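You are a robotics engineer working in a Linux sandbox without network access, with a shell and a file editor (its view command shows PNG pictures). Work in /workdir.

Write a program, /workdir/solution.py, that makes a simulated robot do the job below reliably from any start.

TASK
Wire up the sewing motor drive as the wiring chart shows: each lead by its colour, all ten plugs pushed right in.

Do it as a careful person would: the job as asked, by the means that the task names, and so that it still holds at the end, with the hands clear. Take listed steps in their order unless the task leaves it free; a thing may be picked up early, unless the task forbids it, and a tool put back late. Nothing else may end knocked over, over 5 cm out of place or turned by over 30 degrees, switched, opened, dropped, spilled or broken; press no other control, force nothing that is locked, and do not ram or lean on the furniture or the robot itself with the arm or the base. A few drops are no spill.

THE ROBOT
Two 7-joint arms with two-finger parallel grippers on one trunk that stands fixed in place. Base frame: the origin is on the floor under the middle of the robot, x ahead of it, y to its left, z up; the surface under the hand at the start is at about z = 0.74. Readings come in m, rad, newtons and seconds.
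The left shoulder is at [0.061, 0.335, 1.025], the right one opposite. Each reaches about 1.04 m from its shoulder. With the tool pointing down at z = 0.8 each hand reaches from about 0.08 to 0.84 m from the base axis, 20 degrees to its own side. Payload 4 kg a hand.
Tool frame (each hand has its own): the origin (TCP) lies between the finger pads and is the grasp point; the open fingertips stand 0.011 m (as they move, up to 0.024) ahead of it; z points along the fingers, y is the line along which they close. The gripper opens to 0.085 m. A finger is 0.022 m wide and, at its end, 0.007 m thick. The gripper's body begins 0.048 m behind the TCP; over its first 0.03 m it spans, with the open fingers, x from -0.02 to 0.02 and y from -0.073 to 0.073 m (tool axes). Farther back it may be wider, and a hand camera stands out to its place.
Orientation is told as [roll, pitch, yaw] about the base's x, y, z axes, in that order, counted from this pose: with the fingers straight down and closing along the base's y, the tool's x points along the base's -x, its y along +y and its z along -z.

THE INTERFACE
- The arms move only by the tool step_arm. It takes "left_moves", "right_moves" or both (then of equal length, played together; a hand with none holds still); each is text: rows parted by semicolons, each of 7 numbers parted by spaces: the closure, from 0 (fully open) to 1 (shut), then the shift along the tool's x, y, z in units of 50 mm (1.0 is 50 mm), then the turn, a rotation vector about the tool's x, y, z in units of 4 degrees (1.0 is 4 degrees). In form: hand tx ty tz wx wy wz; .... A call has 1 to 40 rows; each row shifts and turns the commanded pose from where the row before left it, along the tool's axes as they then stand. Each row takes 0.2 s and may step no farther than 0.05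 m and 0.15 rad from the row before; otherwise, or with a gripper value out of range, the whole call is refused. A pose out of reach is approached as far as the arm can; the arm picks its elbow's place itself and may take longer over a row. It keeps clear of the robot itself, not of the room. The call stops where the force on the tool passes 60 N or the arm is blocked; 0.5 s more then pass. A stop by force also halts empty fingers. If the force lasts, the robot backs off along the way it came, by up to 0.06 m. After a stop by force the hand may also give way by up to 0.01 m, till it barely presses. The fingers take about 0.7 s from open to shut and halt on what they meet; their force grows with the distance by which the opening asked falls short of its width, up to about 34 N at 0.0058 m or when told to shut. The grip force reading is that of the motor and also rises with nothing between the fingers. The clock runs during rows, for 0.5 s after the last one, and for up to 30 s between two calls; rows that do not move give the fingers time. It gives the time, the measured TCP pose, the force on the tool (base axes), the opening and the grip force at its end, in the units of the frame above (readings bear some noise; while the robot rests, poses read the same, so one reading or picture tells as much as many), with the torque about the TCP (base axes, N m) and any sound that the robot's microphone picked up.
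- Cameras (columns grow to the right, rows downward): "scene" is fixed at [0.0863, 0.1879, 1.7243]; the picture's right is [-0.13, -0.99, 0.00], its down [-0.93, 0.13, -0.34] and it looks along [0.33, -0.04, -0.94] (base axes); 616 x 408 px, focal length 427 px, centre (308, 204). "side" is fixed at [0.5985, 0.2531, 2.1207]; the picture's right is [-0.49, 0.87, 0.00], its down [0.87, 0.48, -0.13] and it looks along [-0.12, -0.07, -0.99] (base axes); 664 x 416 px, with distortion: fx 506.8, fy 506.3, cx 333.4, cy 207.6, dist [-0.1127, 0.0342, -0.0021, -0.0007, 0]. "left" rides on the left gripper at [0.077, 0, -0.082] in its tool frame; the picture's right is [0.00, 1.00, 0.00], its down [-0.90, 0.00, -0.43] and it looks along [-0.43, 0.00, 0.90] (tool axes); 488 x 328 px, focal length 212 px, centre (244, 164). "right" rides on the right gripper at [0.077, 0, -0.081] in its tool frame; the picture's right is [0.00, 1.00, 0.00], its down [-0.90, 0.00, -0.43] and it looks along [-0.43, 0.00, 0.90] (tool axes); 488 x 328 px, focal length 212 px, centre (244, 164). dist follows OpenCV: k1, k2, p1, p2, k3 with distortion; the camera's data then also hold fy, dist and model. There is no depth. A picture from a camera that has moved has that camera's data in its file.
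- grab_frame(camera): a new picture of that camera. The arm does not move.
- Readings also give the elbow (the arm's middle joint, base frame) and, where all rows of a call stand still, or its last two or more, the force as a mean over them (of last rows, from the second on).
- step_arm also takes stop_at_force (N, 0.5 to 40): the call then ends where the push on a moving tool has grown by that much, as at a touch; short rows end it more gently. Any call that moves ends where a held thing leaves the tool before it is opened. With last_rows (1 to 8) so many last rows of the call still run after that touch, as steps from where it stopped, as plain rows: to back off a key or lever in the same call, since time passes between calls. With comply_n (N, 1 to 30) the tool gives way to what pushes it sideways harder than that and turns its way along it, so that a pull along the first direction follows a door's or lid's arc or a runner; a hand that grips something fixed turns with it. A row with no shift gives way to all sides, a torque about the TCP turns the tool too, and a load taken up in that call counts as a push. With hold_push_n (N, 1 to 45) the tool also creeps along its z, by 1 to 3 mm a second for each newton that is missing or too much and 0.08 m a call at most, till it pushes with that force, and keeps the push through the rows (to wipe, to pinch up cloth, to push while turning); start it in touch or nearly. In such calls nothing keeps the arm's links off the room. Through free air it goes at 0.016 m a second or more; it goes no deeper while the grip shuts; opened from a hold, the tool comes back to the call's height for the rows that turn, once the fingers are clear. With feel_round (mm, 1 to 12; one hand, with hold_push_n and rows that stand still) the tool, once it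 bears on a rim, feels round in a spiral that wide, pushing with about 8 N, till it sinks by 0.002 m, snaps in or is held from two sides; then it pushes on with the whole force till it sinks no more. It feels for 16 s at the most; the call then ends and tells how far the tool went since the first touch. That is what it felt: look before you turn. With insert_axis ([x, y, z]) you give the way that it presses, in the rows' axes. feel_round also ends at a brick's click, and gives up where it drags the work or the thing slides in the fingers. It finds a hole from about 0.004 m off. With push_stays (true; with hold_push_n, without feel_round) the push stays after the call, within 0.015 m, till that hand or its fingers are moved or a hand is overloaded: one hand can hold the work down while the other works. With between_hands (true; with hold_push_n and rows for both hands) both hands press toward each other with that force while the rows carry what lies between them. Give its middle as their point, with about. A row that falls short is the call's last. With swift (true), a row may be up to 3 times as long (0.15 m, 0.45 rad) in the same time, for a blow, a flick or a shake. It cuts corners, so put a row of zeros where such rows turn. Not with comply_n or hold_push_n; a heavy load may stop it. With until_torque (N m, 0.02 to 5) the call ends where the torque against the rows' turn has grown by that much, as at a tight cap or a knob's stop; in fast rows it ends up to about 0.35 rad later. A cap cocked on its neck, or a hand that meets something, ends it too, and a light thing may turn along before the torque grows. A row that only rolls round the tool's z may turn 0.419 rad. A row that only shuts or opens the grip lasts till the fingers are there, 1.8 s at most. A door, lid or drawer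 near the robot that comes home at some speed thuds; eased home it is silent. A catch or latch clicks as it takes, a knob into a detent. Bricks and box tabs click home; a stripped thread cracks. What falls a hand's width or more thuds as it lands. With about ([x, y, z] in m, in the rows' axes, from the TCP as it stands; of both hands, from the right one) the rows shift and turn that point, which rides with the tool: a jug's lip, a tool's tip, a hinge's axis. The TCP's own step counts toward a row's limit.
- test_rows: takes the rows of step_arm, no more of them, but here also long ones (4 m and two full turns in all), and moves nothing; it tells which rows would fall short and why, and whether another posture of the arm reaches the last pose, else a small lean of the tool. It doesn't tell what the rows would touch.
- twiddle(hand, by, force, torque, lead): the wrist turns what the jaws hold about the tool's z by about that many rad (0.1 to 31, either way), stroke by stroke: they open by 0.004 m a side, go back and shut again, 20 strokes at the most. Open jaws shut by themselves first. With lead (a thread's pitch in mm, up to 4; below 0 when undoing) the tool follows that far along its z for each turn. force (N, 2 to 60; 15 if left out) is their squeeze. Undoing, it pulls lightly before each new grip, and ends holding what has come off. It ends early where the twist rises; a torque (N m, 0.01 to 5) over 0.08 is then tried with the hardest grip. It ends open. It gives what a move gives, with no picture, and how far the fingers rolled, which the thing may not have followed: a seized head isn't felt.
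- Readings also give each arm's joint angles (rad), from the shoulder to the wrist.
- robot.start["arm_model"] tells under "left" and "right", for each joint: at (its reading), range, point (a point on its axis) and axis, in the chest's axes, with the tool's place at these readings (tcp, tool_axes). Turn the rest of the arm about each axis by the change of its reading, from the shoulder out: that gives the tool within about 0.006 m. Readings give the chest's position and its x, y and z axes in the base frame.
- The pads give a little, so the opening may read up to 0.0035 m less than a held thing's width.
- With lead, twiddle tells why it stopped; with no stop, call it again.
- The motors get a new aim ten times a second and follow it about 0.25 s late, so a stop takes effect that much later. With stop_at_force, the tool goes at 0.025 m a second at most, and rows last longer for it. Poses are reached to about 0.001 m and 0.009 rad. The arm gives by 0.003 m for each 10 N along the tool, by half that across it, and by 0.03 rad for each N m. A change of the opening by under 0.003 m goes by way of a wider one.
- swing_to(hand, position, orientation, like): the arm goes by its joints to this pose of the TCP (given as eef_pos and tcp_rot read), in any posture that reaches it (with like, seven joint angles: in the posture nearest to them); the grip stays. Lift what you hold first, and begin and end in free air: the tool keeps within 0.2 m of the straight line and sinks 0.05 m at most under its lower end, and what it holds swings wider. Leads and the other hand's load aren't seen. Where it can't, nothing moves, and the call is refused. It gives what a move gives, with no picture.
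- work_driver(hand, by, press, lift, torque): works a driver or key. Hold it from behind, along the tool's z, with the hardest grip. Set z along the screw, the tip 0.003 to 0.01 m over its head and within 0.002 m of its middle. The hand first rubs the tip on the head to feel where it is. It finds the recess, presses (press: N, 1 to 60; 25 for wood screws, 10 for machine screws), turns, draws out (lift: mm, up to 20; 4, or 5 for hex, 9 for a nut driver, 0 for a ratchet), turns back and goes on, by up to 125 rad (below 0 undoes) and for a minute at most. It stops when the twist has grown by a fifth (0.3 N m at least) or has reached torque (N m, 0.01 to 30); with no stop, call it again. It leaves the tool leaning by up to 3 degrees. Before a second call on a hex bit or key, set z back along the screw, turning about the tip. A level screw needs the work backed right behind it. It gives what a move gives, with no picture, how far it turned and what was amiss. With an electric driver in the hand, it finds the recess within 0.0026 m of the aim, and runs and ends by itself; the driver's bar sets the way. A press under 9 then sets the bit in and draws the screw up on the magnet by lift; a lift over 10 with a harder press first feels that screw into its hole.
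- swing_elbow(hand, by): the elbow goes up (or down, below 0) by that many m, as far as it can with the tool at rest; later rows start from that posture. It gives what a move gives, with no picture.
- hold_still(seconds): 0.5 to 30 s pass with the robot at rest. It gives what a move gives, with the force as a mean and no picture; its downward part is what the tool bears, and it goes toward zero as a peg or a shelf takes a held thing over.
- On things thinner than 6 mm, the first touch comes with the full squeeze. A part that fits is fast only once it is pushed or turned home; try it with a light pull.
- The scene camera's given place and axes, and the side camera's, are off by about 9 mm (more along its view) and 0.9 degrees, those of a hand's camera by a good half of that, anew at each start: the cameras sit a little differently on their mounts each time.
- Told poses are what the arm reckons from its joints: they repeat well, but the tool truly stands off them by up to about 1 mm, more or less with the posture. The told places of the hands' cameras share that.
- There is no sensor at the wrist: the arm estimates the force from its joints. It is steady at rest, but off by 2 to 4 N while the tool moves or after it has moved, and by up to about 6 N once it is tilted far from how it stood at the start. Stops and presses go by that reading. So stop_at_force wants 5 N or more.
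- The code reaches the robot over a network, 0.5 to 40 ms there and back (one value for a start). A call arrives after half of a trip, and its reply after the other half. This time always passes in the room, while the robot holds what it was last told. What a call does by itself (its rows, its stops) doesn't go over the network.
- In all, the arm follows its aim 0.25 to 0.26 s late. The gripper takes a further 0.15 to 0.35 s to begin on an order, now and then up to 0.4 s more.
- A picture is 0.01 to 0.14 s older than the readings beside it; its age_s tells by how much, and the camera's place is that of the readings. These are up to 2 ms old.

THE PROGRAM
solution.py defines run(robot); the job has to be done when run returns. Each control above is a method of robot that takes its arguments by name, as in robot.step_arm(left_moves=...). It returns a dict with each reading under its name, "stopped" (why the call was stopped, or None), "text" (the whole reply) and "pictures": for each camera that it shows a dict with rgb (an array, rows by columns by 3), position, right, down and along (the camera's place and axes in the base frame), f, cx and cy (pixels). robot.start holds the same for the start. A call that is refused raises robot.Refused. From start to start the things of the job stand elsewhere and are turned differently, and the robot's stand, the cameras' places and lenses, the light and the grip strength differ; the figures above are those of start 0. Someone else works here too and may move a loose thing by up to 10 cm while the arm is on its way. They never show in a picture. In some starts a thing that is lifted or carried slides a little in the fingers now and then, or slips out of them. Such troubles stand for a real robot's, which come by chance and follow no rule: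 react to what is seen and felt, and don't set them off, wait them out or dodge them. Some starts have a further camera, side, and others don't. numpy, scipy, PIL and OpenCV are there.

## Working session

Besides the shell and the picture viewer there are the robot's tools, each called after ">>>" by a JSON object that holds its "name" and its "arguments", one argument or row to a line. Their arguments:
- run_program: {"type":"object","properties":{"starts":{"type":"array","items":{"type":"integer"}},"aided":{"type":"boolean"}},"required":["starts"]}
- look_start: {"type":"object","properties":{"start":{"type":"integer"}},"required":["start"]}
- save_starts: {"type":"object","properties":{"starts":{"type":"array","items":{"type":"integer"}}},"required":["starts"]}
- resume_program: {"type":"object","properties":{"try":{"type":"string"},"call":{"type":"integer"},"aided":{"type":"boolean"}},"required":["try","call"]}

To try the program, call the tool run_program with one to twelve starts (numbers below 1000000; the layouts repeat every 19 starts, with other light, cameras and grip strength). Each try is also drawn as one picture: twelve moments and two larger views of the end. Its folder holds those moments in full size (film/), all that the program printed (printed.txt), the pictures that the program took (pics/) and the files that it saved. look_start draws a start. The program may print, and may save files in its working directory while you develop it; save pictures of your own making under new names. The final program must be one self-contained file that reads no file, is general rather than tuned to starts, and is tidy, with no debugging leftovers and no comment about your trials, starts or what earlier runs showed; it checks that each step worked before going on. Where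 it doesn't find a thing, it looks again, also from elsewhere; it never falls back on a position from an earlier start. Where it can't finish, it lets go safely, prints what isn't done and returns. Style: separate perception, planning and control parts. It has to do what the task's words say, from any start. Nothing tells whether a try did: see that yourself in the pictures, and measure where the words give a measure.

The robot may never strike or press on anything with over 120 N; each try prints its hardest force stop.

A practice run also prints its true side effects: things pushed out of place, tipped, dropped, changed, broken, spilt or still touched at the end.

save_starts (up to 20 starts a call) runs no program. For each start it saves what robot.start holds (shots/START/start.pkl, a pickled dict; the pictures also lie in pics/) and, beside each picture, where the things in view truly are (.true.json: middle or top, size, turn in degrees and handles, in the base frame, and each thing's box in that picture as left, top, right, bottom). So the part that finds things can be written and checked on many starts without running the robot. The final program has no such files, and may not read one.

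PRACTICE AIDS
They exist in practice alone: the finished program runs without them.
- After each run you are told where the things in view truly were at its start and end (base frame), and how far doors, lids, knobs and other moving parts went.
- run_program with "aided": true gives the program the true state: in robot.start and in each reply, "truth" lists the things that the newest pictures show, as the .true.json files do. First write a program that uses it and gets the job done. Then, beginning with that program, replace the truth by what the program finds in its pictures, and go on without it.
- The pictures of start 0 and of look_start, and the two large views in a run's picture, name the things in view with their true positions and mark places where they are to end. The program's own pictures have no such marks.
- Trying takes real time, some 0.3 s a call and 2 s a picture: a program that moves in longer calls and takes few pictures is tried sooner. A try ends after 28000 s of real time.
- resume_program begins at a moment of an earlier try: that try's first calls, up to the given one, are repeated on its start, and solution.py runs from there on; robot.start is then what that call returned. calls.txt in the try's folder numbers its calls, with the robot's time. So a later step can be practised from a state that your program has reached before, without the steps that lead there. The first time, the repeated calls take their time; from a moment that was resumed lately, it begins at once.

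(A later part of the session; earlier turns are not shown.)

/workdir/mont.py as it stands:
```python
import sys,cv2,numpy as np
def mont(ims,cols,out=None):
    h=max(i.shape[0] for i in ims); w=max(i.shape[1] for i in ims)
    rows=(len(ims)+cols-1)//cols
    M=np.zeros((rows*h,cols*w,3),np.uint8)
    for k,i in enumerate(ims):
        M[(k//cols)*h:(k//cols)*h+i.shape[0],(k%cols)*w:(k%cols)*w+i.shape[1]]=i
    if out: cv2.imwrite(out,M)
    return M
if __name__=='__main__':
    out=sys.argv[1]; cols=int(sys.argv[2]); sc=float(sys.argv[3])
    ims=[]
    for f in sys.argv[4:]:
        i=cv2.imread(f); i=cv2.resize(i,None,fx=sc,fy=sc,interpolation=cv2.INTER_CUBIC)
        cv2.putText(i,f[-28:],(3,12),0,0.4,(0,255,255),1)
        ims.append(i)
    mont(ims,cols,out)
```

View /workdir/view/a.png

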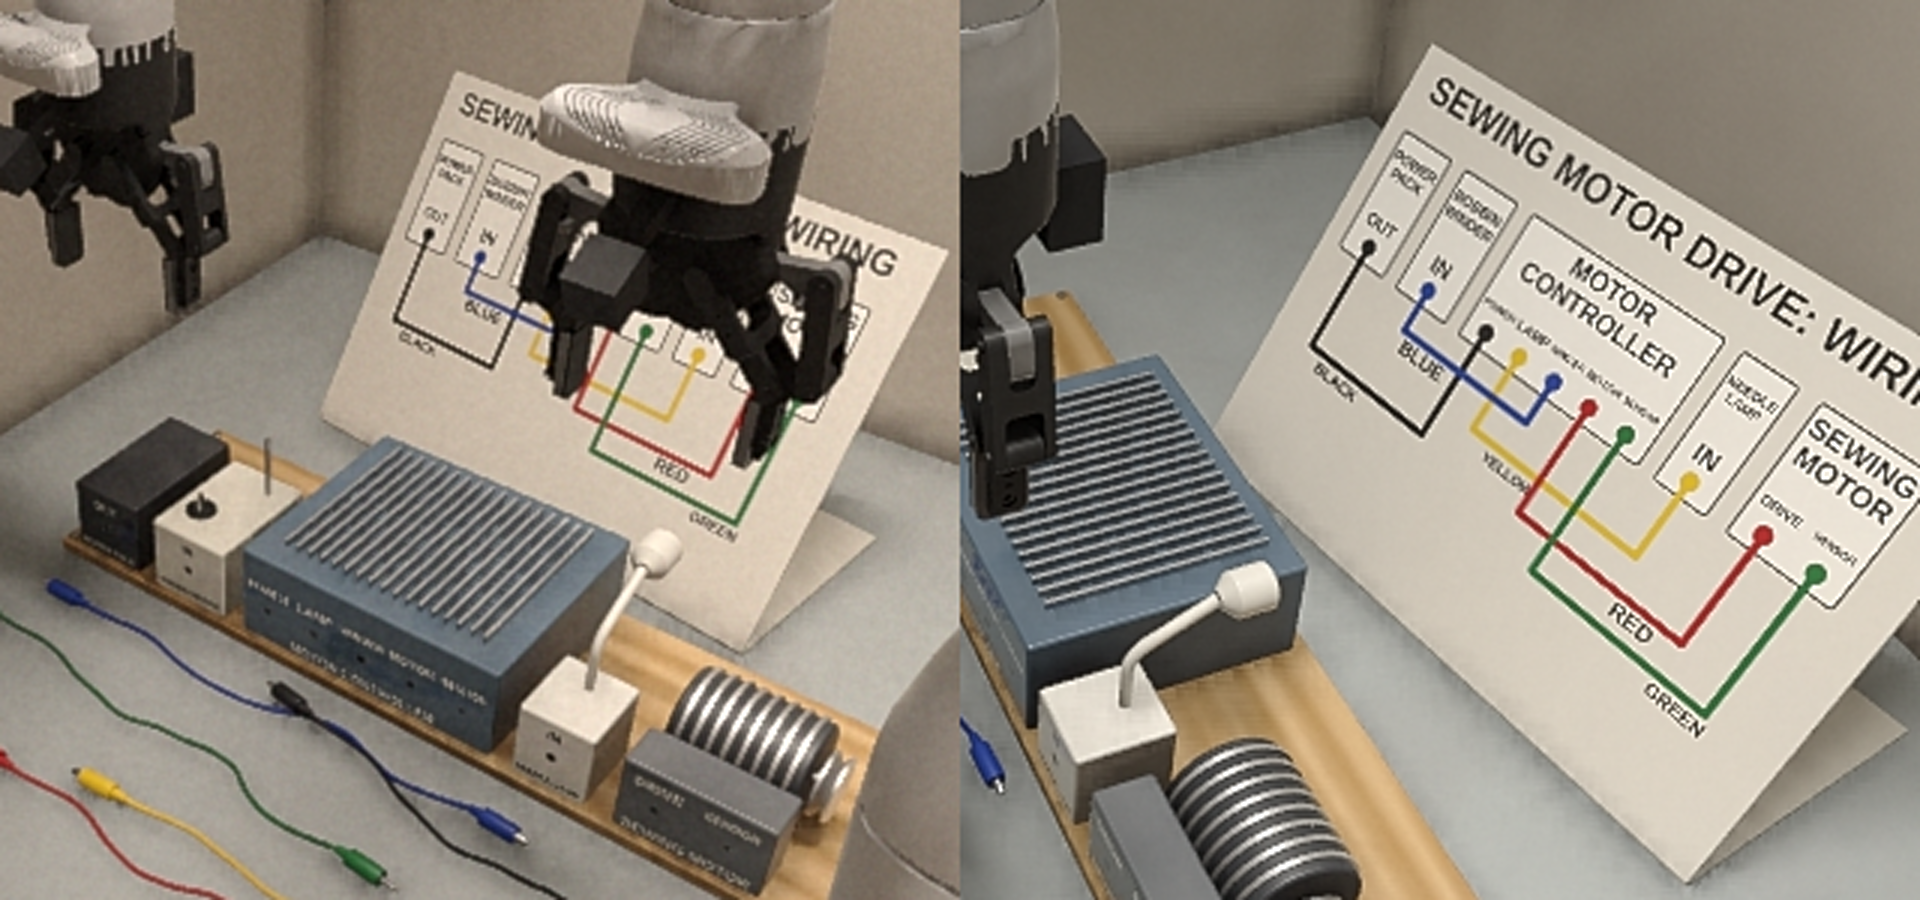

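```bash
cd /workdir; cat > base.py <<'E'
import numpy as np, cv2, pickle
from scipy.spatial.transform import Rotation as Rot
R0=np.diag([-1.,1,-1])
def rot_of(rpy): return Rot.from_euler('xyz',rpy).as_matrix()@R0
def rpy_of(R): return Rot.from_matrix(R@R0).as_euler('xyz')
def down(yaw=0,tilt=0):
    # tilt>0: fingers point forward (along heading yaw)
    return Rot.from_euler('z',yaw).as_matrix()@Rot.from_euler('y',-tilt).as_matrix()@R0
class Arm:
    def __init__(s,robot,side):
        s.r=robot; s.side=side; s.last=robot.start; s.grip=0.0
    @property
    def p(s): return np.array(s.last[s.side+'_eef_pos'])
    @property
    def R(s): return rot_of(s.last[s.side+'_tcp_rot'])
    def rows(s,p,R,step=0.04,turn=0.14,grip=None):
        if grip is not None: s.grip=grip
        p0,Ra=s.p,s.R
        rv=Rot.from_matrix(Ra.T@R).as_rotvec()
        n=int(max(1,np.ceil(np.linalg.norm(p-p0)/step),np.ceil(np.linalg.norm(rv)/turn)))
        out=[]
        for k in range(n):
            Rk=Ra@Rot.from_rotvec(rv*k/n).as_matrix()
            d=Rk.T@(p-p0)/n/0.05
            out.append([s.grip,*d,*(np.degrees(rv/n)/4)])
        return out
    def play(s,rows,**k):
        t='; '.join(' '.join('%.5f'%v for v in r) for r in rows)
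        s.last=s.r.step_arm(**{s.side+'_moves':t},**k)
        return s.last
    def go(s,p,R,step=0.04,turn=0.14,grip=None,**k):
        p=np.array(p,float)
        r=s.play(s.rows(p,R,step,turn,grip),**k)
        print(s.side,'go',p.round(4),'->',s.p,'rot err',np.round(Rot.from_matrix(s.R@R.T).as_rotvec(),4),r['stopped'],r[s.side+'_ft_force'],r[s.side+'_joint angles'],list(r.get('pictures',{})))
        return r
    def look(s):
        r=s.r.grab_frame(camera=s.side)
        return r['pictures'][s.side]
E
cat base.py > solution.py; cat >> solution.py <<'E'
def run(robot):
    L=Arm(robot,'left'); Rr=Arm(robot,'right')
    log=[]
    def shot(a):
        r=robot.grab_frame(camera=a.side); log.append((a.side,r)); 
        return r
    Rr.go([0.35,-0.3,1.05],down(0,0))
    print(Rr.last['text'])
    L.go([0.35,0.15,1.0],down(0,0)); r=shot(L); print(r['text']); print(r.keys())
    for y in (0.33,0.22,0.12,0.02,-0.05):
        L.go([0.43,y,0.84],down(0,0.5)); shot(L)
    L.go([0.45,0.15,0.80],down(0,0.5),grip=0.85); shot(L)
    L.go([0.45,0.15,0.79],down(0,0.0),grip=1); shot(L)
    L.go([0.42,0.35,0.79],down(0,0.0),grip=0); shot(L)
    L.go([0.39,0.35,0.79],down(np.pi/2,0.0),grip=0); shot(L)
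    L.go([0.38,0.43,0.78],down(np.pi/2,0.0),grip=0); shot(L)
    L.go([0.38,0.43,0.88],down(0,0.0),grip=0); shot(L)
    pickle.dump(log,open('log.pkl','wb'))
E
```

```text
(no output)
```

>>> {"name": "run_program", "arguments": {
  "starts": [0],
  "aided": true
}}

```text
start 0: the program ran to its end; ended at 28 s after 25 calls; force stops 0; side effects: none; picture: runs/002_start0/film.png
truly, at the start (base frame, m): black lead middle [0.417, 0.062, 0.744]; black plug middle [0.402, 0.247, 0.746], turned -2.0 degrees; black plug middle [0.454, -0.121, 0.746], turned -166.0 degrees; yellow lead middle [0.338, 0.076, 0.742]; yellow plug middle [0.358, 0.261, 0.746], turned 178.0 degrees; yellow plug middle [0.317, -0.11, 0.746], turned 180.0 degrees; blue lead middle [0.442, 0.172, 0.742]; blue plug middle [0.429, 0.358, 0.746], turned -173.0 degrees; blue plug middle [0.444, -0.013, 0.746], turned -162.0 degrees; red lead middle [0.333, 0.253, 0.742]; red plug middle [0.378, 0.434, 0.746], turned 171.0 degrees; red plug middle [0.288, 0.072, 0.746], turned 172.0 degrees; green lead middle [0.393, 0.171, 0.742]; green plug middle [0.391, 0.36, 0.746], turned -175.0 degrees; green plug middle [0.394, -0.018, 0.746], turned -172.0 degrees; case lid middle [0.5, -0.305, 0.776], turned -180.0 degrees
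truly, at the end (base frame, m): black lead middle [0.417, 0.062, 0.744]; black plug middle [0.402, 0.247, 0.746], turned -2.0 degrees; black plug middle [0.454, -0.121, 0.746], turned -166.0 degrees; yellow lead middle [0.338, 0.076, 0.742]; yellow plug middle [0.358, 0.261, 0.746], turned 178.0 degrees; yellow plug middle [0.317, -0.11, 0.746], turned 180.0 degrees; blue lead middle [0.442, 0.172, 0.742]; blue plug middle [0.429, 0.358, 0.746], turned -173.0 degrees; blue plug middle [0.444, -0.013, 0.746], turned -162.0 degrees; red lead middle [0.333, 0.253, 0.742]; red plug middle [0.378, 0.434, 0.746], turned 171.0 degrees; red plug middle [0.288, 0.072, 0.746], turned 172.0 degrees; green lead middle [0.393, 0.171, 0.742]; green plug middle [0.391, 0.36, 0.746], turned -175.0 degrees; green plug middle [0.394, -0.018, 0.746], turned -172.0 degrees; white button tube middle [0.348, -0.338, 0.762], turned -90.0 degrees
_elbow: [0.274, 0.3081, 1.387]
right_eef_pos: [0.351, -0.2994, 1.0505]
right_tcp_rot: [-0.004, 0.0, -0.002]
right_ft_force: [1.2, 0.2, 0.1]
right_wrist_torque: [0.03, 0.21, 0.07]
right_gripper_width: 0.0852
right_grip_force: 0.0
right_joint angles: [0.339, -0.031, 0.229, 1.876, 0.01, 1.297, 3.026]
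right_elbow: [0.0509, -0.339, 1.445]
right joints allow a turn about the tool's z of: [6.109, 0.0]
chest position: [-0.0, -0.0001, 1.0247]
chest axes: [[1.0, 0.0, 0.0], [0.0, 1.0, 0.0], [0.0, 0.0, 1.0]]
left go [0.35 0.15 1.  ] -> [0.3493 0.1494 1.0004] rot err [ 0.002 -0.002  0.   ] None [0.3, 2.5, 0.9] [1.7, 0.48, 1.632, 1.901, -0.496, 1.304, -3.061] []
taken
dict_keys(['stopped', 'text', 'taken', 'truth', 'pictures'])
left go [0.43 0.33 0.84] -> [0.4235 0.3158 0.853 ] rot err [-0.0045  0.043  -0.0003] None [-2.9, -1.0, 1.7] [0.812, 0.41, 0.988, 2.531, -1.852, 0.382, -1.306] []
left go [0.43 0.22 0.84] -> [0.4299 0.2196 0.8395] rot err [0.007  0.003  0.0018] None [1.1, 0.1, 1.2] [1.126, 0.506, 0.887, 2.487, -2.267, 0.25, -1.306] []
left go [0.43 0.12 0.84] -> [0.4305 0.1214 0.8406] rot err [-0.0061 -0.004  -0.0054] None [-2.2, 1.1, 2.8] [1.255, 0.518, 0.677, 2.323, -2.363, 0.002, -1.485] []
left go [0.43 0.02 0.84] -> [0.4295 0.019  0.8399] rot err [0.0035 0.001  0.0059] None [0.6, 0.2, -0.3] [1.246, 0.578, 0.407, 2.061, -2.485, -0.297, -1.543] []
left go [ 0.43 -0.05  0.84] -> [ 0.4308 -0.0503  0.8397] rot err [ 0.0026  0.001  -0.0036] None [-0.6, 2.6, 2.2] [1.241, 0.649, 0.297, 1.864, -2.552, -0.45, -1.531] []
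left go [0.45 0.15 0.8 ] -> [0.4492 0.1494 0.7994] rot err [-0.0026  0.003  -0.0004] None [1.0, -0.9, -0.1] [1.197, 0.693, 0.78, 2.354, -2.344, 0.248, -1.468] []
left go [0.45 0.15 0.79] -> [0.4505 0.1496 0.7897] rot err [-0.003 -0.002 -0.   ] None [-2.2, -1.6, 0.6] [0.077, 0.726, -0.527, 1.888, -2.583, -0.675, -0.941] []
left go [0.42 0.35 0.79] -> [0.4193 0.3511 0.7904] rot err [-0.005 -0.005 -0.004] None [-1.5, 1.5, 0.6] [-0.466, 0.637, -0.559, 2.122, -2.501, -0.548, -0.56] []
left go [0.39 0.35 0.79] -> [0.3909 0.3496 0.7907] rot err [0.007  0.004  0.0072] None [-0.1, 0.5, 1.4] [-0.29, 0.55, -0.314, 2.211, -2.733, -0.436, -1.932] []
left go [0.38 0.43 0.78] -> [0.3791 0.4298 0.78  ] rot err [-0.     -0.002  -0.0048] None [-1.9, 1.7, 1.0] [-0.546, 0.585, -0.325, 2.213, -2.679, -0.405, -1.723] []
left go [0.38 0.43 0.88] -> [0.3808 0.4299 0.8797] rot err [0.005 0.002 0.002] None [0.6, 2.3, 0.2] [-1.035, 0.515, -1.007, 2.087, -2.55, -0.853, -0.325] []
```

```bash
cd /workdir; ls runs/002_start0 runs/002_start0/*/; cat runs/002_start0/calls.txt | cut -c1-150 | head -8; head -30 runs/002_start0/printed.txt; python3 mont.py view/a.png 2 2 $(ls runs/002_start0/pics/*left.png | sed -n 2,7p)
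```

```text
runs/002_start0:
calls.txt
film
film.png
log.pkl
pics
printed.txt
solution.py

runs/002_start0/film/:
00_0s.png
01_0s.png
02_6s.png
03_6s.png
04_12s.png
05_12s.png
06_19s.png
07_19s.png
08_25s.png
09_25s.png
10_28s.png
11_28s.png

runs/002_start0/pics/:
000_left.json
000_left.png
000_right.json
000_right.png
000_scene.json
000_scene.png
000_side.json
000_side.png
004_left.json
004_left.png
006_left.json
006_left.png
008_left.json
008_left.png
011_left.json
011_left.png
013_left.json
013_left.png
015_left.json
015_left.png
017_left.json
017_left.png
020_left.json
020_left.png
022_left.json
022_left.png
024_left.json
024_left.png
027_left.json
027_left.png
029_left.json
029_left.png
1 2.9 s step_arm
2 5.8 s step_arm
3 5.8 s grab_frame
4 8.8 s step_arm
5 8.8 s grab_frame
6 10.1 s step_arm
7 10.1 s grab_frame
8 12.0 s step_arm
right go [ 0.35 -0.3   1.05] -> [ 0.351  -0.2994  1.0505] rot err [-0.004  0.    -0.002] None [1.2, 0.2, 0.1] [0.339, -0.031, 0.229, 1.876, 0.01, 1.297, 3.026] []
time_s: 2.9
left_eef_pos: [0.5125, 0.5052, 1.0215]
left_tcp_rot: [0.0, 0.0, 0.0]
left_ft_force: [0.7, -0.4, 0.3]
left_wrist_torque: [0.07, 0.06, 0.06]
left_gripper_width: 0.0852
left_grip_force: 0.2
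left_joint angles: [0.136, 0.524, 0.848, 1.389, -0.391, 1.4, -2.433]
left_elbow: [0.274, 0.3081, 1.387]
right_eef_pos: [0.351, -0.2994, 1.0505]
right_tcp_rot: [-0.004, 0.0, -0.002]
right_ft_force: [1.2, 0.2, 0.1]
right_wrist_torque: [0.03, 0.21, 0.07]
right_gripper_width: 0.0852
right_grip_force: 0.0
right_joint angles: [0.339, -0.031, 0.229, 1.876, 0.01, 1.297, 3.026]
right_elbow: [0.0509, -0.339, 1.445]
right joints allow a turn about the tool's z of: [6.109, 0.0]
chest position: [-0.0, -0.0001, 1.0247]
chest axes: [[1.0, 0.0, 0.0], [0.0, 1.0, 0.0], [0.0, 0.0, 1.0]]
left go [0.35 0.15 1.  ] -> [0.3493 0.1494 1.0004] rot err [ 0.002 -0.002  0.   ] None [0.3, 2.5, 0.9] [1.7, 0.48, 1.632, 1.901, -0.496, 1.304, -3.061] []
taken
dict_keys(['stopped', 'text', 'taken', 'truth', 'pictures'])
left go [0.43 0.33 0.84] -> [0.4235 0.3158 0.853 ] rot err [-0.0045  0.043  -0.0003] None [-2.9, -1.0, 1.7] [0.812, 0.41, 0.988, 2.531, -1.852, 0.382, -1.306] []
left go [0.43 0.22 0.84] -> [0.4299 0.2196 0.8395] rot err [0.007  0.003  0.0018] None [1.1, 0.1, 1.2] [1.126, 0.506, 0.887, 2.487, -2.267, 0.25, -1.306] []
left go [0.43 0.12 0.84] -> [0.4305 0.1214 0.8406] rot err [-0.0061 -0.004  -0.0054] None [-2.2, 1.1, 2.8] [1.255, 0.518, 0.677, 2.323, -2.363, 0.002, -1.485] []
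left go [0.43 0.02 0.84] -> [0.4295 0.019  0.8399] rot err [0.0035 0.001  0.0059] None [0.6, 0.2, -0.3] [1.246, 0.578, 0.407, 2.061, -2.485, -0.297, -1.543] []
left go [ 0.43 -0.05  0.84] -> [ 0.4308 -0.0503  0.8397] rot err [ 0.0026  0.001  -0.0036] None [-0.6, 2.6, 2.2] [1.241, 0.649, 0.297, 1.864, -2.552, -0.45, -1.531] []
left go [0.45 0.15 0.8 ] -> [0.4492 0.1494 0.7994] rot err [-0.0026  0.003  -0.0004] None [1.0, -0.9, -0.1] [1.197, 0.693, 0.78, 2.354, -2.344, 0.248, -1.468] []
```

View /workdir/view/a.png

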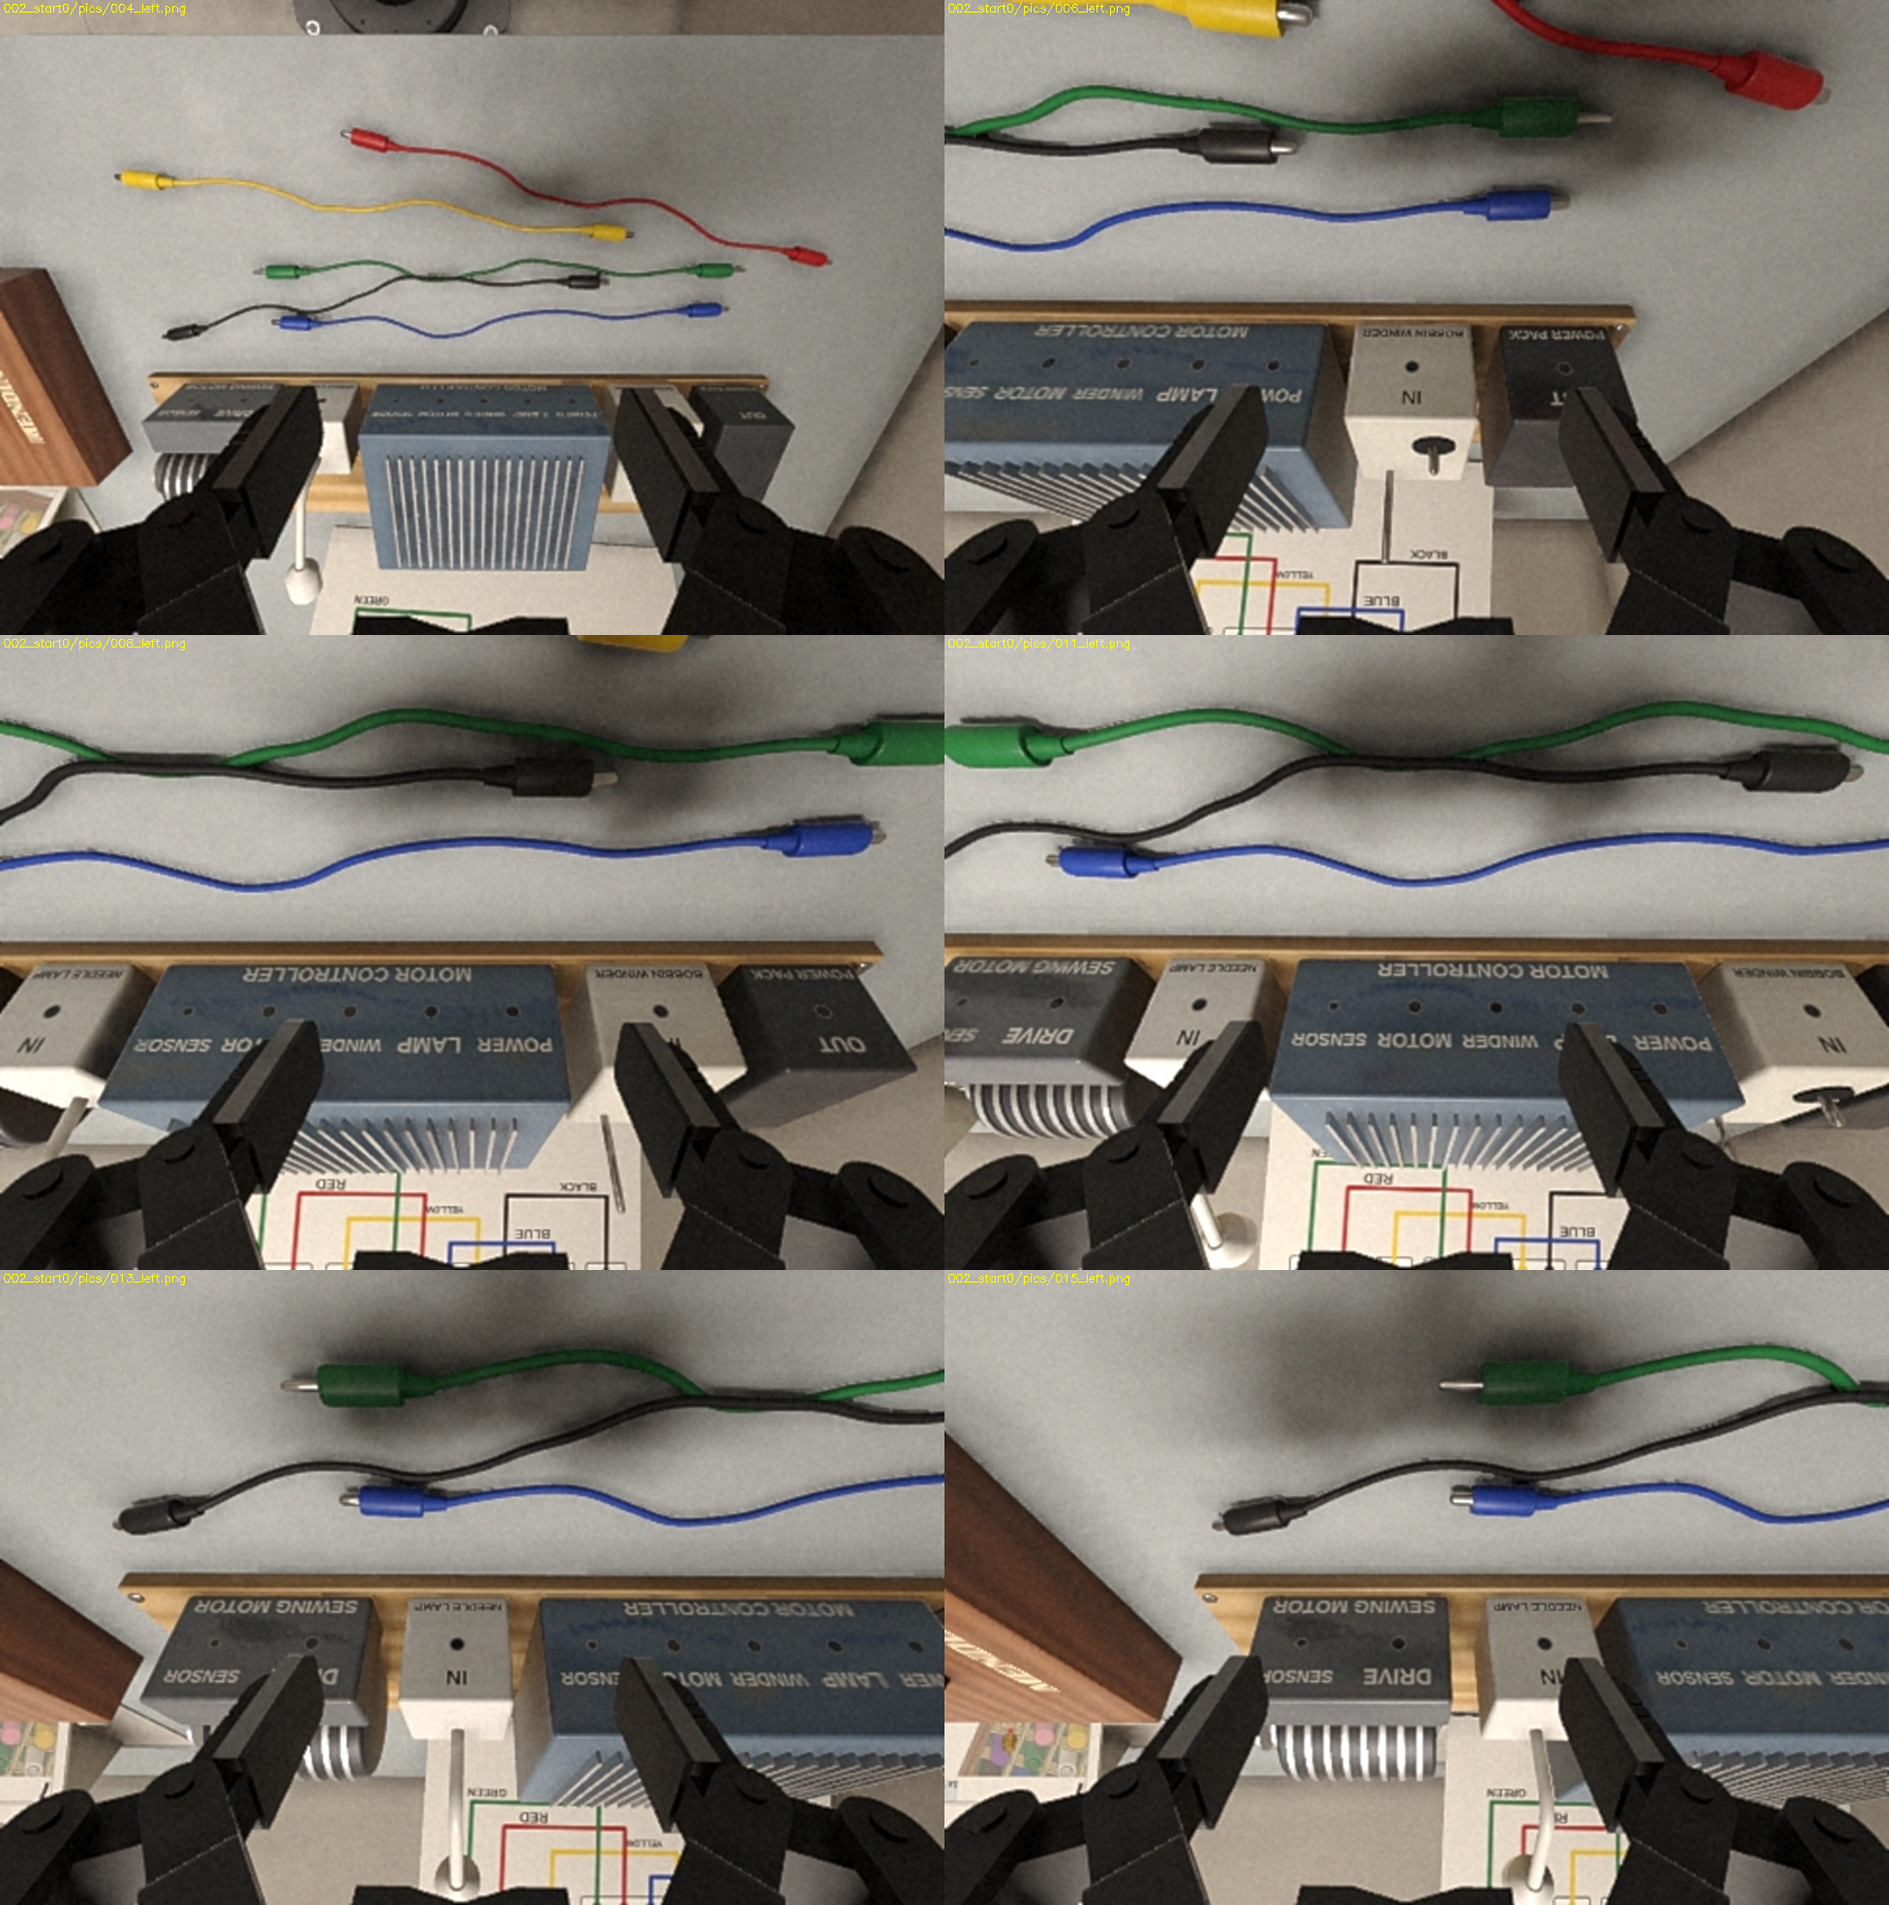

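View /workdir/runs/002_start0/film.png

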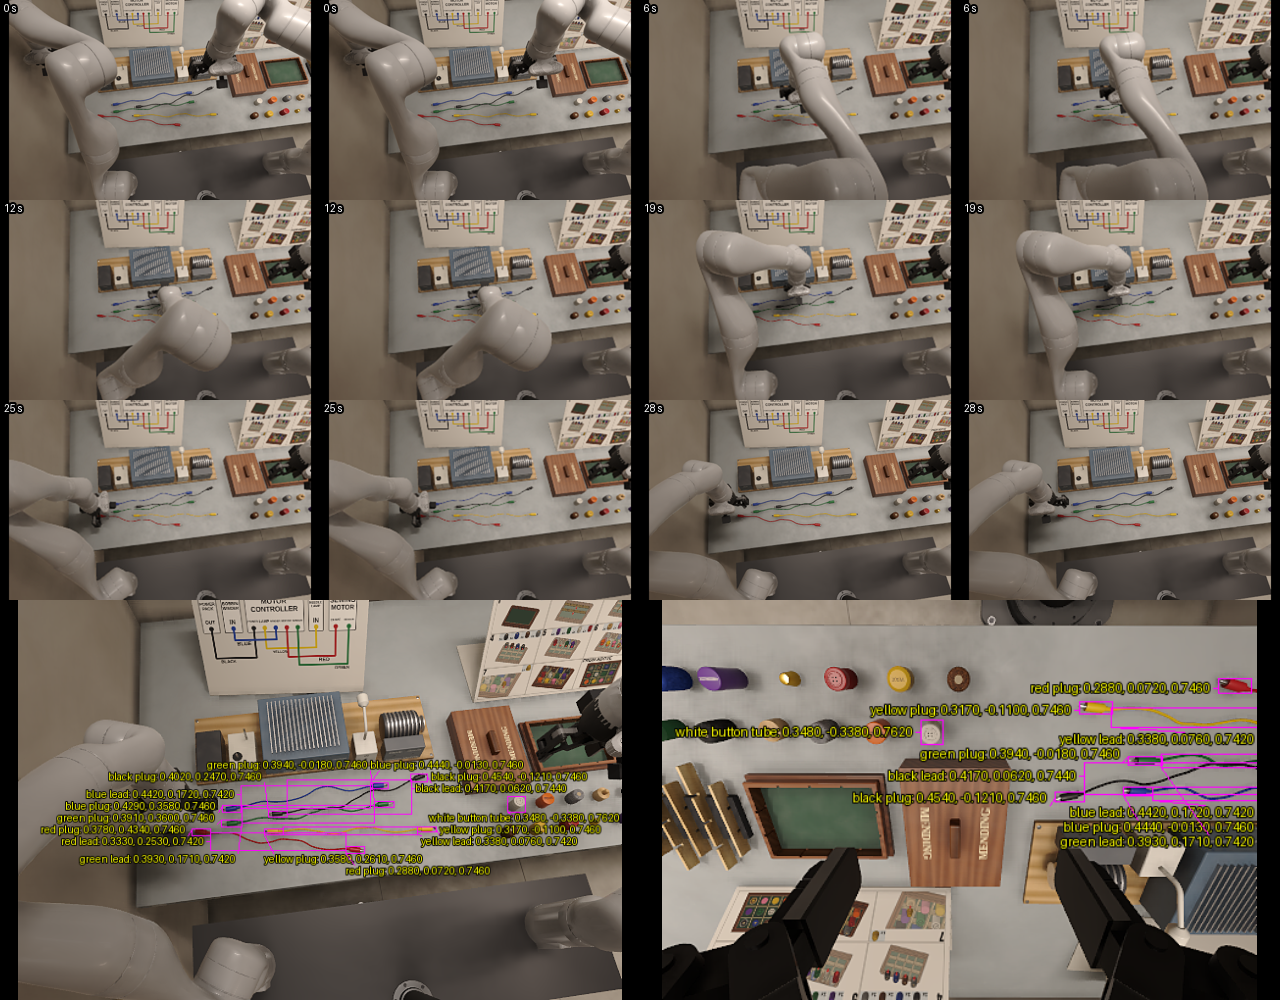

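```bash
cd /workdir; python3 mont.py view/a.png 2 1.6 $(ls runs/002_start0/pics/*left.png | sed -n 8,13p); python3 -c "
import pickle
l=pickle.load(open('runs/002_start0/log.pkl','rb'))
r=l[2][1]
print(r.keys()); print({k:v for k,v in r['pictures']['left'].items() if k!='rgb'}); print(r['truth'])
" | cut -c1-2500
```

```text
dict_keys(['stopped', 'text', 'taken', 'truth', 'pictures'])
{'position': array([0.3241, 0.2198, 0.874 ]), 'right': array([-0.0017,  1.    ,  0.0072]), 'down': array([ 0.5885, -0.0048,  0.8085]), 'along': array([ 0.8085,  0.0056, -0.5885]), 'f': 211.5, 'cx': 244.0, 'cy': 164.0, 'age_s': 0.124}
[{'name': 'black lead', 'centre': [0.417, 0.062, 0.744], 'corners': [[0.402, 0.226, 0.746], [0.449, -0.1, 0.746], [0.449, -0.1, 0.746], [0.402, 0.226, 0.746]], 'top_z': 0.746}, {'name': 'black plug', 'centre': [0.402, 0.247, 0.746], 'size': [0.013, 0.013, 0.046], 'yaw': -2.0, 'tilt': 90, 'foot_top_z': [0.739, 0.754]}, {'name': 'black plug', 'centre': [0.454, -0.121, 0.746], 'size': [0.013, 0.013, 0.046], 'yaw': -166.0, 'tilt': 90, 'foot_top_z': [0.739, 0.754]}, {'name': 'yellow lead', 'centre': [0.338, 0.076, 0.742], 'corners': [[0.32, -0.089, 0.746], [0.32, -0.089, 0.746], [0.356, 0.241, 0.746], [0.356, 0.241, 0.746]], 'top_z': 0.746}, {'name': 'yellow plug', 'centre': [0.358, 0.261, 0.746], 'size': [0.013, 0.013, 0.046], 'yaw': 178.0, 'tilt': 90, 'foot_top_z': [0.74, 0.753]}, {'name': 'yellow plug', 'centre': [0.317, -0.11, 0.746], 'size': [0.013, 0.013, 0.046], 'yaw': 180.0, 'tilt': 90, 'foot_top_z': [0.74, 0.753]}, {'name': 'blue lead', 'centre': [0.442, 0.172, 0.742], 'corners': [[0.43, 0.338, 0.746], [0.445, 0.007, 0.746], [0.445, 0.007, 0.746], [0.43, 0.338, 0.746]], 'top_z': 0.746}, {'name': 'blue plug', 'centre': [0.429, 0.358, 0.746], 'size': [0.013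, 0.013, 0.046], 'yaw': -173.0, 'tilt': 90, 'foot_top_z': [0.74, 0.753]}, {'name': 'blue plug', 'centre': [0.444, -0.013, 0.746], 'size': [0.013, 0.013, 0.046], 'yaw': -162.0, 'tilt': 90, 'foot_top_z': [0.74, 0.753]}, {'name': 'red lead', 'centre': [0.333, 0.253, 0.742], 'corners': [[0.293, 0.092, 0.746], [0.293, 0.092, 0.746], [0.373, 0.414, 0.746], [0.373, 0.414, 0.746]], 'top_z': 0.746}, {'name': 'red plug', 'centre': [0.378, 0.434, 0.746], 'size': [0.013, 0.013, 0.046], 'yaw': 171.0, 'tilt': 90, 'foot_top_z': [0.74, 0.753]}, {'name': 'red plug', 'centre': [0.288, 0.072, 0.746], 'size': [0.013, 0.013, 0.046], 'yaw': 172.0, 'tilt': 90, 'foot_top_z': [0.74, 0.753]}, {'name': 'green lead', 'centre': [0.393, 0.171, 0.742], 'corners': [[0.391, 0.337, 0.746], [0.394, 0.005, 0.746], [0.394, 0.005, 0.746], [0.391, 0.337, 0.746]], 'top_z': 0.746}, {'name': 'green plug', 'centre': [0.391, 0.36, 0.746], 'size': [0.013, 0.013, 0.05], 'yaw': -175.0, 'tilt': 90, 'foot_top_z': [0.74, 0.753]}, {'name': 'green plug', 'centre': [0.394, -0.018, 0.746], 'size': [0.013, 0.013, 0.05], 'yaw': -172.0, 'tilt': 90, 'foot_top_z': [0.74, 0.753]}, {'name': 'white button tube', 'centre': [0.348, -0.338, 0.762], 'size': [0.027, 0.027, 0.044], 'yaw': -90.0, 'tilt': 0, 'foot_top_z': [0.74, 0.784]}]
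```

View /workdir/view/a.png

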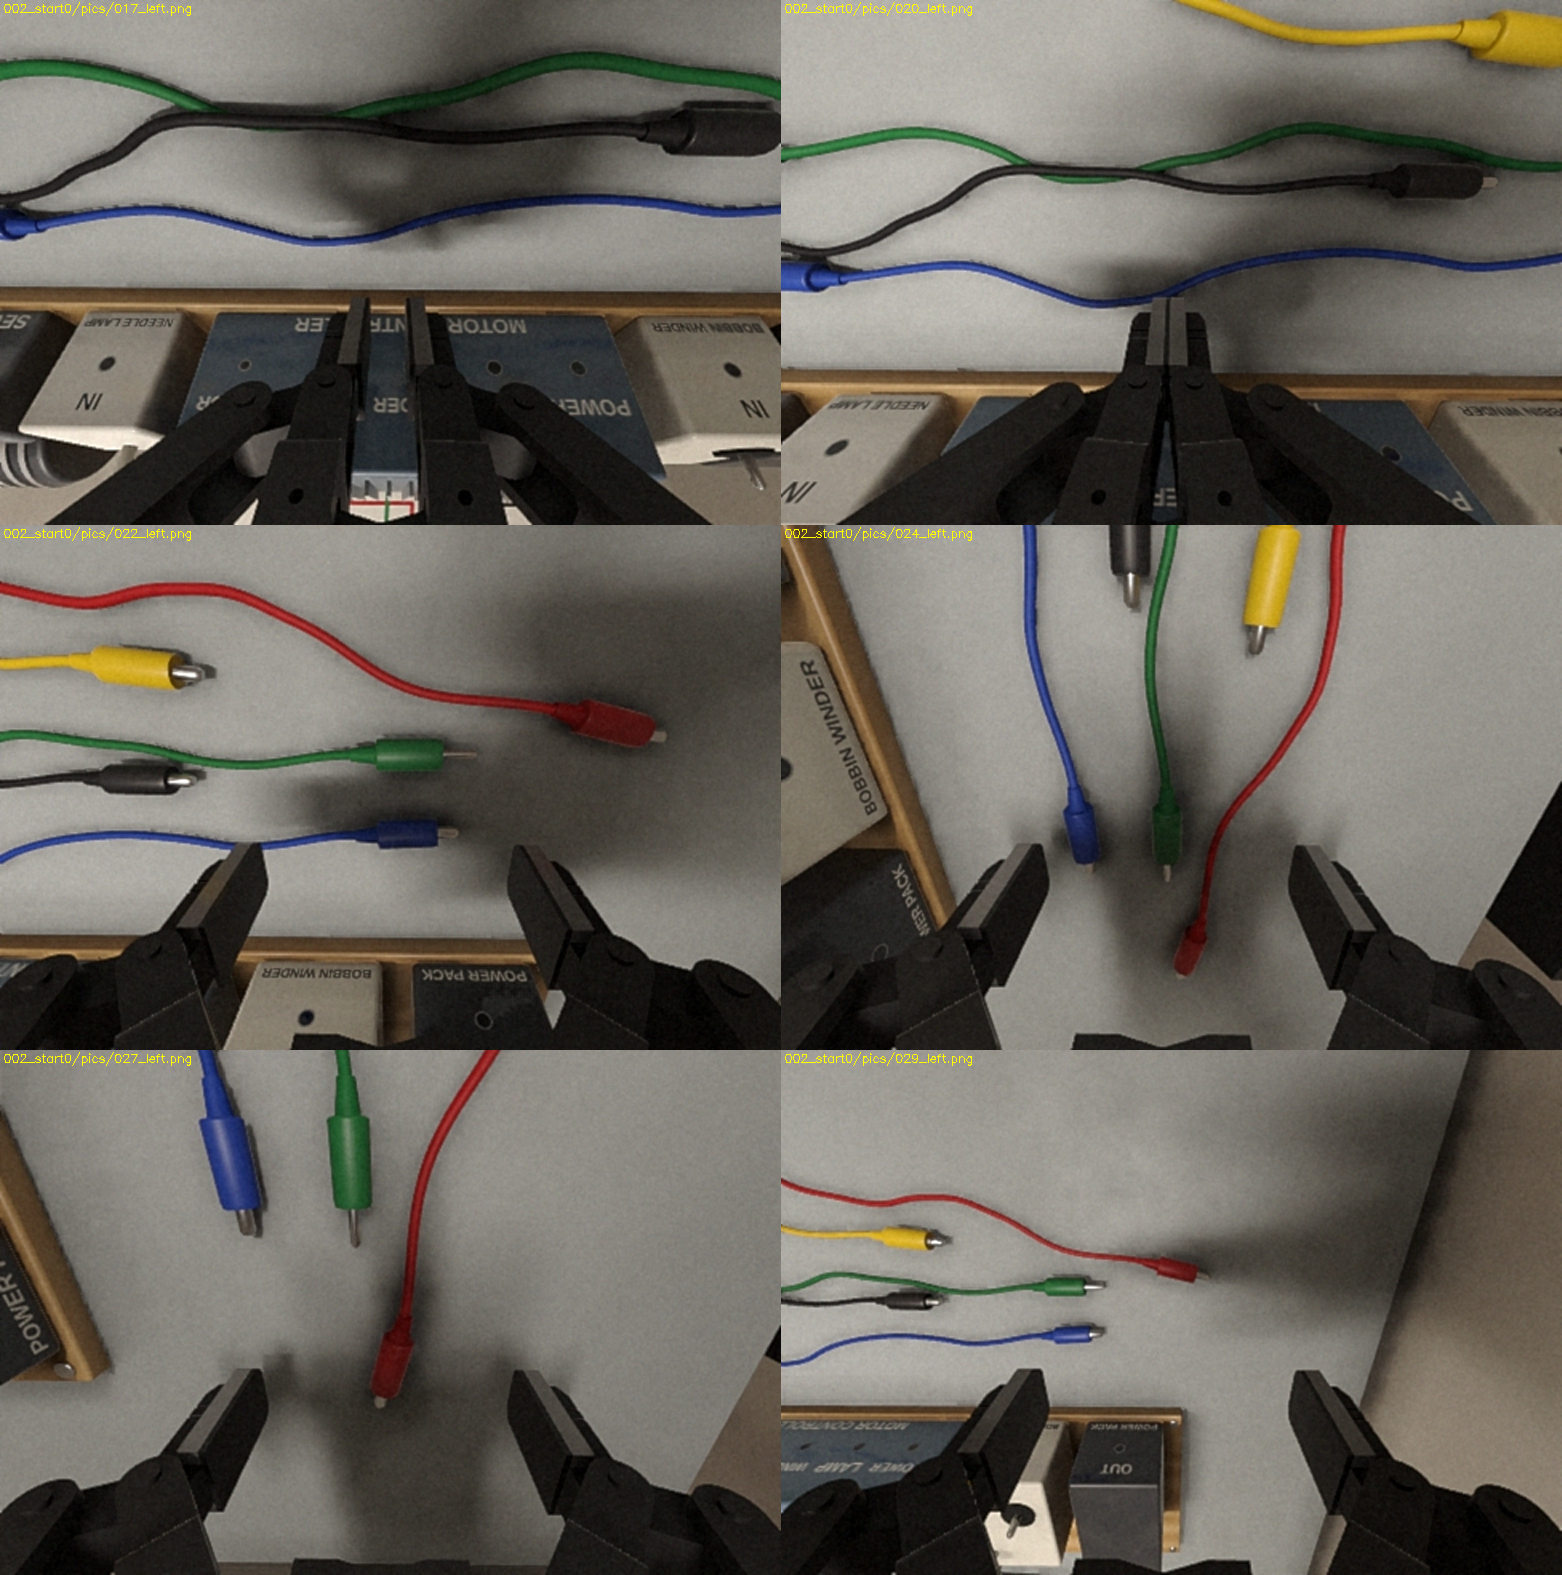

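```bash
cd /workdir; cat > t1.py <<'E'
import pickle,numpy as np,cv2
from scipy.optimize import least_squares
from scipy.spatial.transform import Rotation as Rot
l=pickle.load(open('runs/002_start0/log.pkl','rb'))
P=[r['pictures']['left'] for s,r in l]
k=1952/1916/2
def px(u,v,cell): return np.array([(u*2*k-976*(cell%2))/2,(v*2*k-656*(cell//2))/2])
obs={1:{0:(1586,373),1:(1432,372),2:(1292,371),3:(1215,370),4:(1139,369),5:(1063,368),6:(988,367)},
2:{0:(835,1026),1:(669,1026),2:(520,1026),3:(437,1026),4:(355,1026),5:(272,1026),6:(191,1026),7:(52,1026)},
3:{1:(1837,1025),2:(1684,1024),3:(1600,1023),4:(1517,1022),5:(1435,1021),6:(1353,1020),7:(1216,1019),8:(1073,1017),9:(976,1016)},
4:{2:(929,1670),3:(846,1670),4:(765,1669),5:(682,1669),6:(601,1668),7:(463,1668),8:(316,1667),9:(217,1666)},
5:{4:(1874,1668),5:(1789,1668),6:(1705,1668),7:(1567,1667),8:(1418,1667),9:(1319,1666)}}
O=[(c,j,px(*uv,c)) for c in obs for j,uv in obs[c].items()]
def q(u,v,cell): return np.array([(u-781*(cell%2))/1.6,(v-525*(cell//2))/1.6])
O+=[(6,7,q(107,363,0)),(6,6,q(245,365,0)),(6,3,q(495,367,0)),(6,2,q(578,368,0)),(6,1,q(733,369,0)),(7,7,q(837,447,1)),(8,1,q(306,1017,2)),(8,0,q(484,1020,2)),(9,0,q(881,951,3)),(11,0,q(1119,1447,5))]
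def cam(p,d):
    R=np.array([p['right'],p['down'],p['along']]).T
    return p['position']+R@d[:3],R@Rot.from_rotvec(d[3:6]).as_matrix()
def proj(p,d,X):
    c,R=cam(p,d); x=(X-c)@R
    return x[...,:2]/x[...,2:]*p['f']+[p['cx'],p['cy']]
def res(x):
    X=x[6:].reshape(-1,3)
    return np.concatenate([proj(P[c],x[:6],X[j])-uv for c,j,uv in O]+[x[:3]/0.005*0.5,x[3:6]/0.01*0.5])
x0=np.r_[np.zeros(6),np.array([[0.52,0.39-0.047*j,0.78] for j in range(10)]).ravel()]
s=least_squares(res,x0); print(s.x[:6].round(4),np.std(s.fun)); X=s.x[6:].reshape(-1,3); print(X.round(4)); print(np.diff(X[:,1]).round(4))
a=np.polyfit(X[:,1],X[:,0],1); print(a)
out=[]
for c in (1,2,3,4,5):
    ys=np.arange(0.44,-0.1,-0.0003); zs=np.arange(0.84,0.735,-0.0003)
    Y,Z=np.meshgrid(ys,zs); G=np.stack([np.polyval(a,Y),Y,Z],-1)
    uv=(proj(P[c],s.x[:6],G)-0.5).astype(np.float32)
    out.append(cv2.remap(P[c]['rgb'],uv[...,0],uv[...,1],cv2.INTER_CUBIC))
cv2.imwrite('view/a.png',np.vstack(out)[...,::-1])
E
python3 t1.py
```

```text
[-0.0001  0.004  -0.003  -0.0131 -0.0045 -0.0036] 0.3703565913170723
[[ 0.5051  0.3926  0.7863]
 [ 0.5054  0.313   0.7859]
 [ 0.506   0.2397  0.7857]
 [ 0.5061  0.1994  0.7856]
 [ 0.5055  0.1593  0.7858]
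 [ 0.5058  0.1191  0.7856]
 [ 0.506   0.0791  0.7853]
 [ 0.5058  0.0118  0.7854]
 [ 0.5059 -0.0603  0.7851]
 [ 0.5054 -0.1086  0.785 ]]
[-0.0796 -0.0732 -0.0403 -0.0401 -0.0403 -0.04   -0.0673 -0.0721 -0.0483]
[-0.00068408  0.50578964]
```

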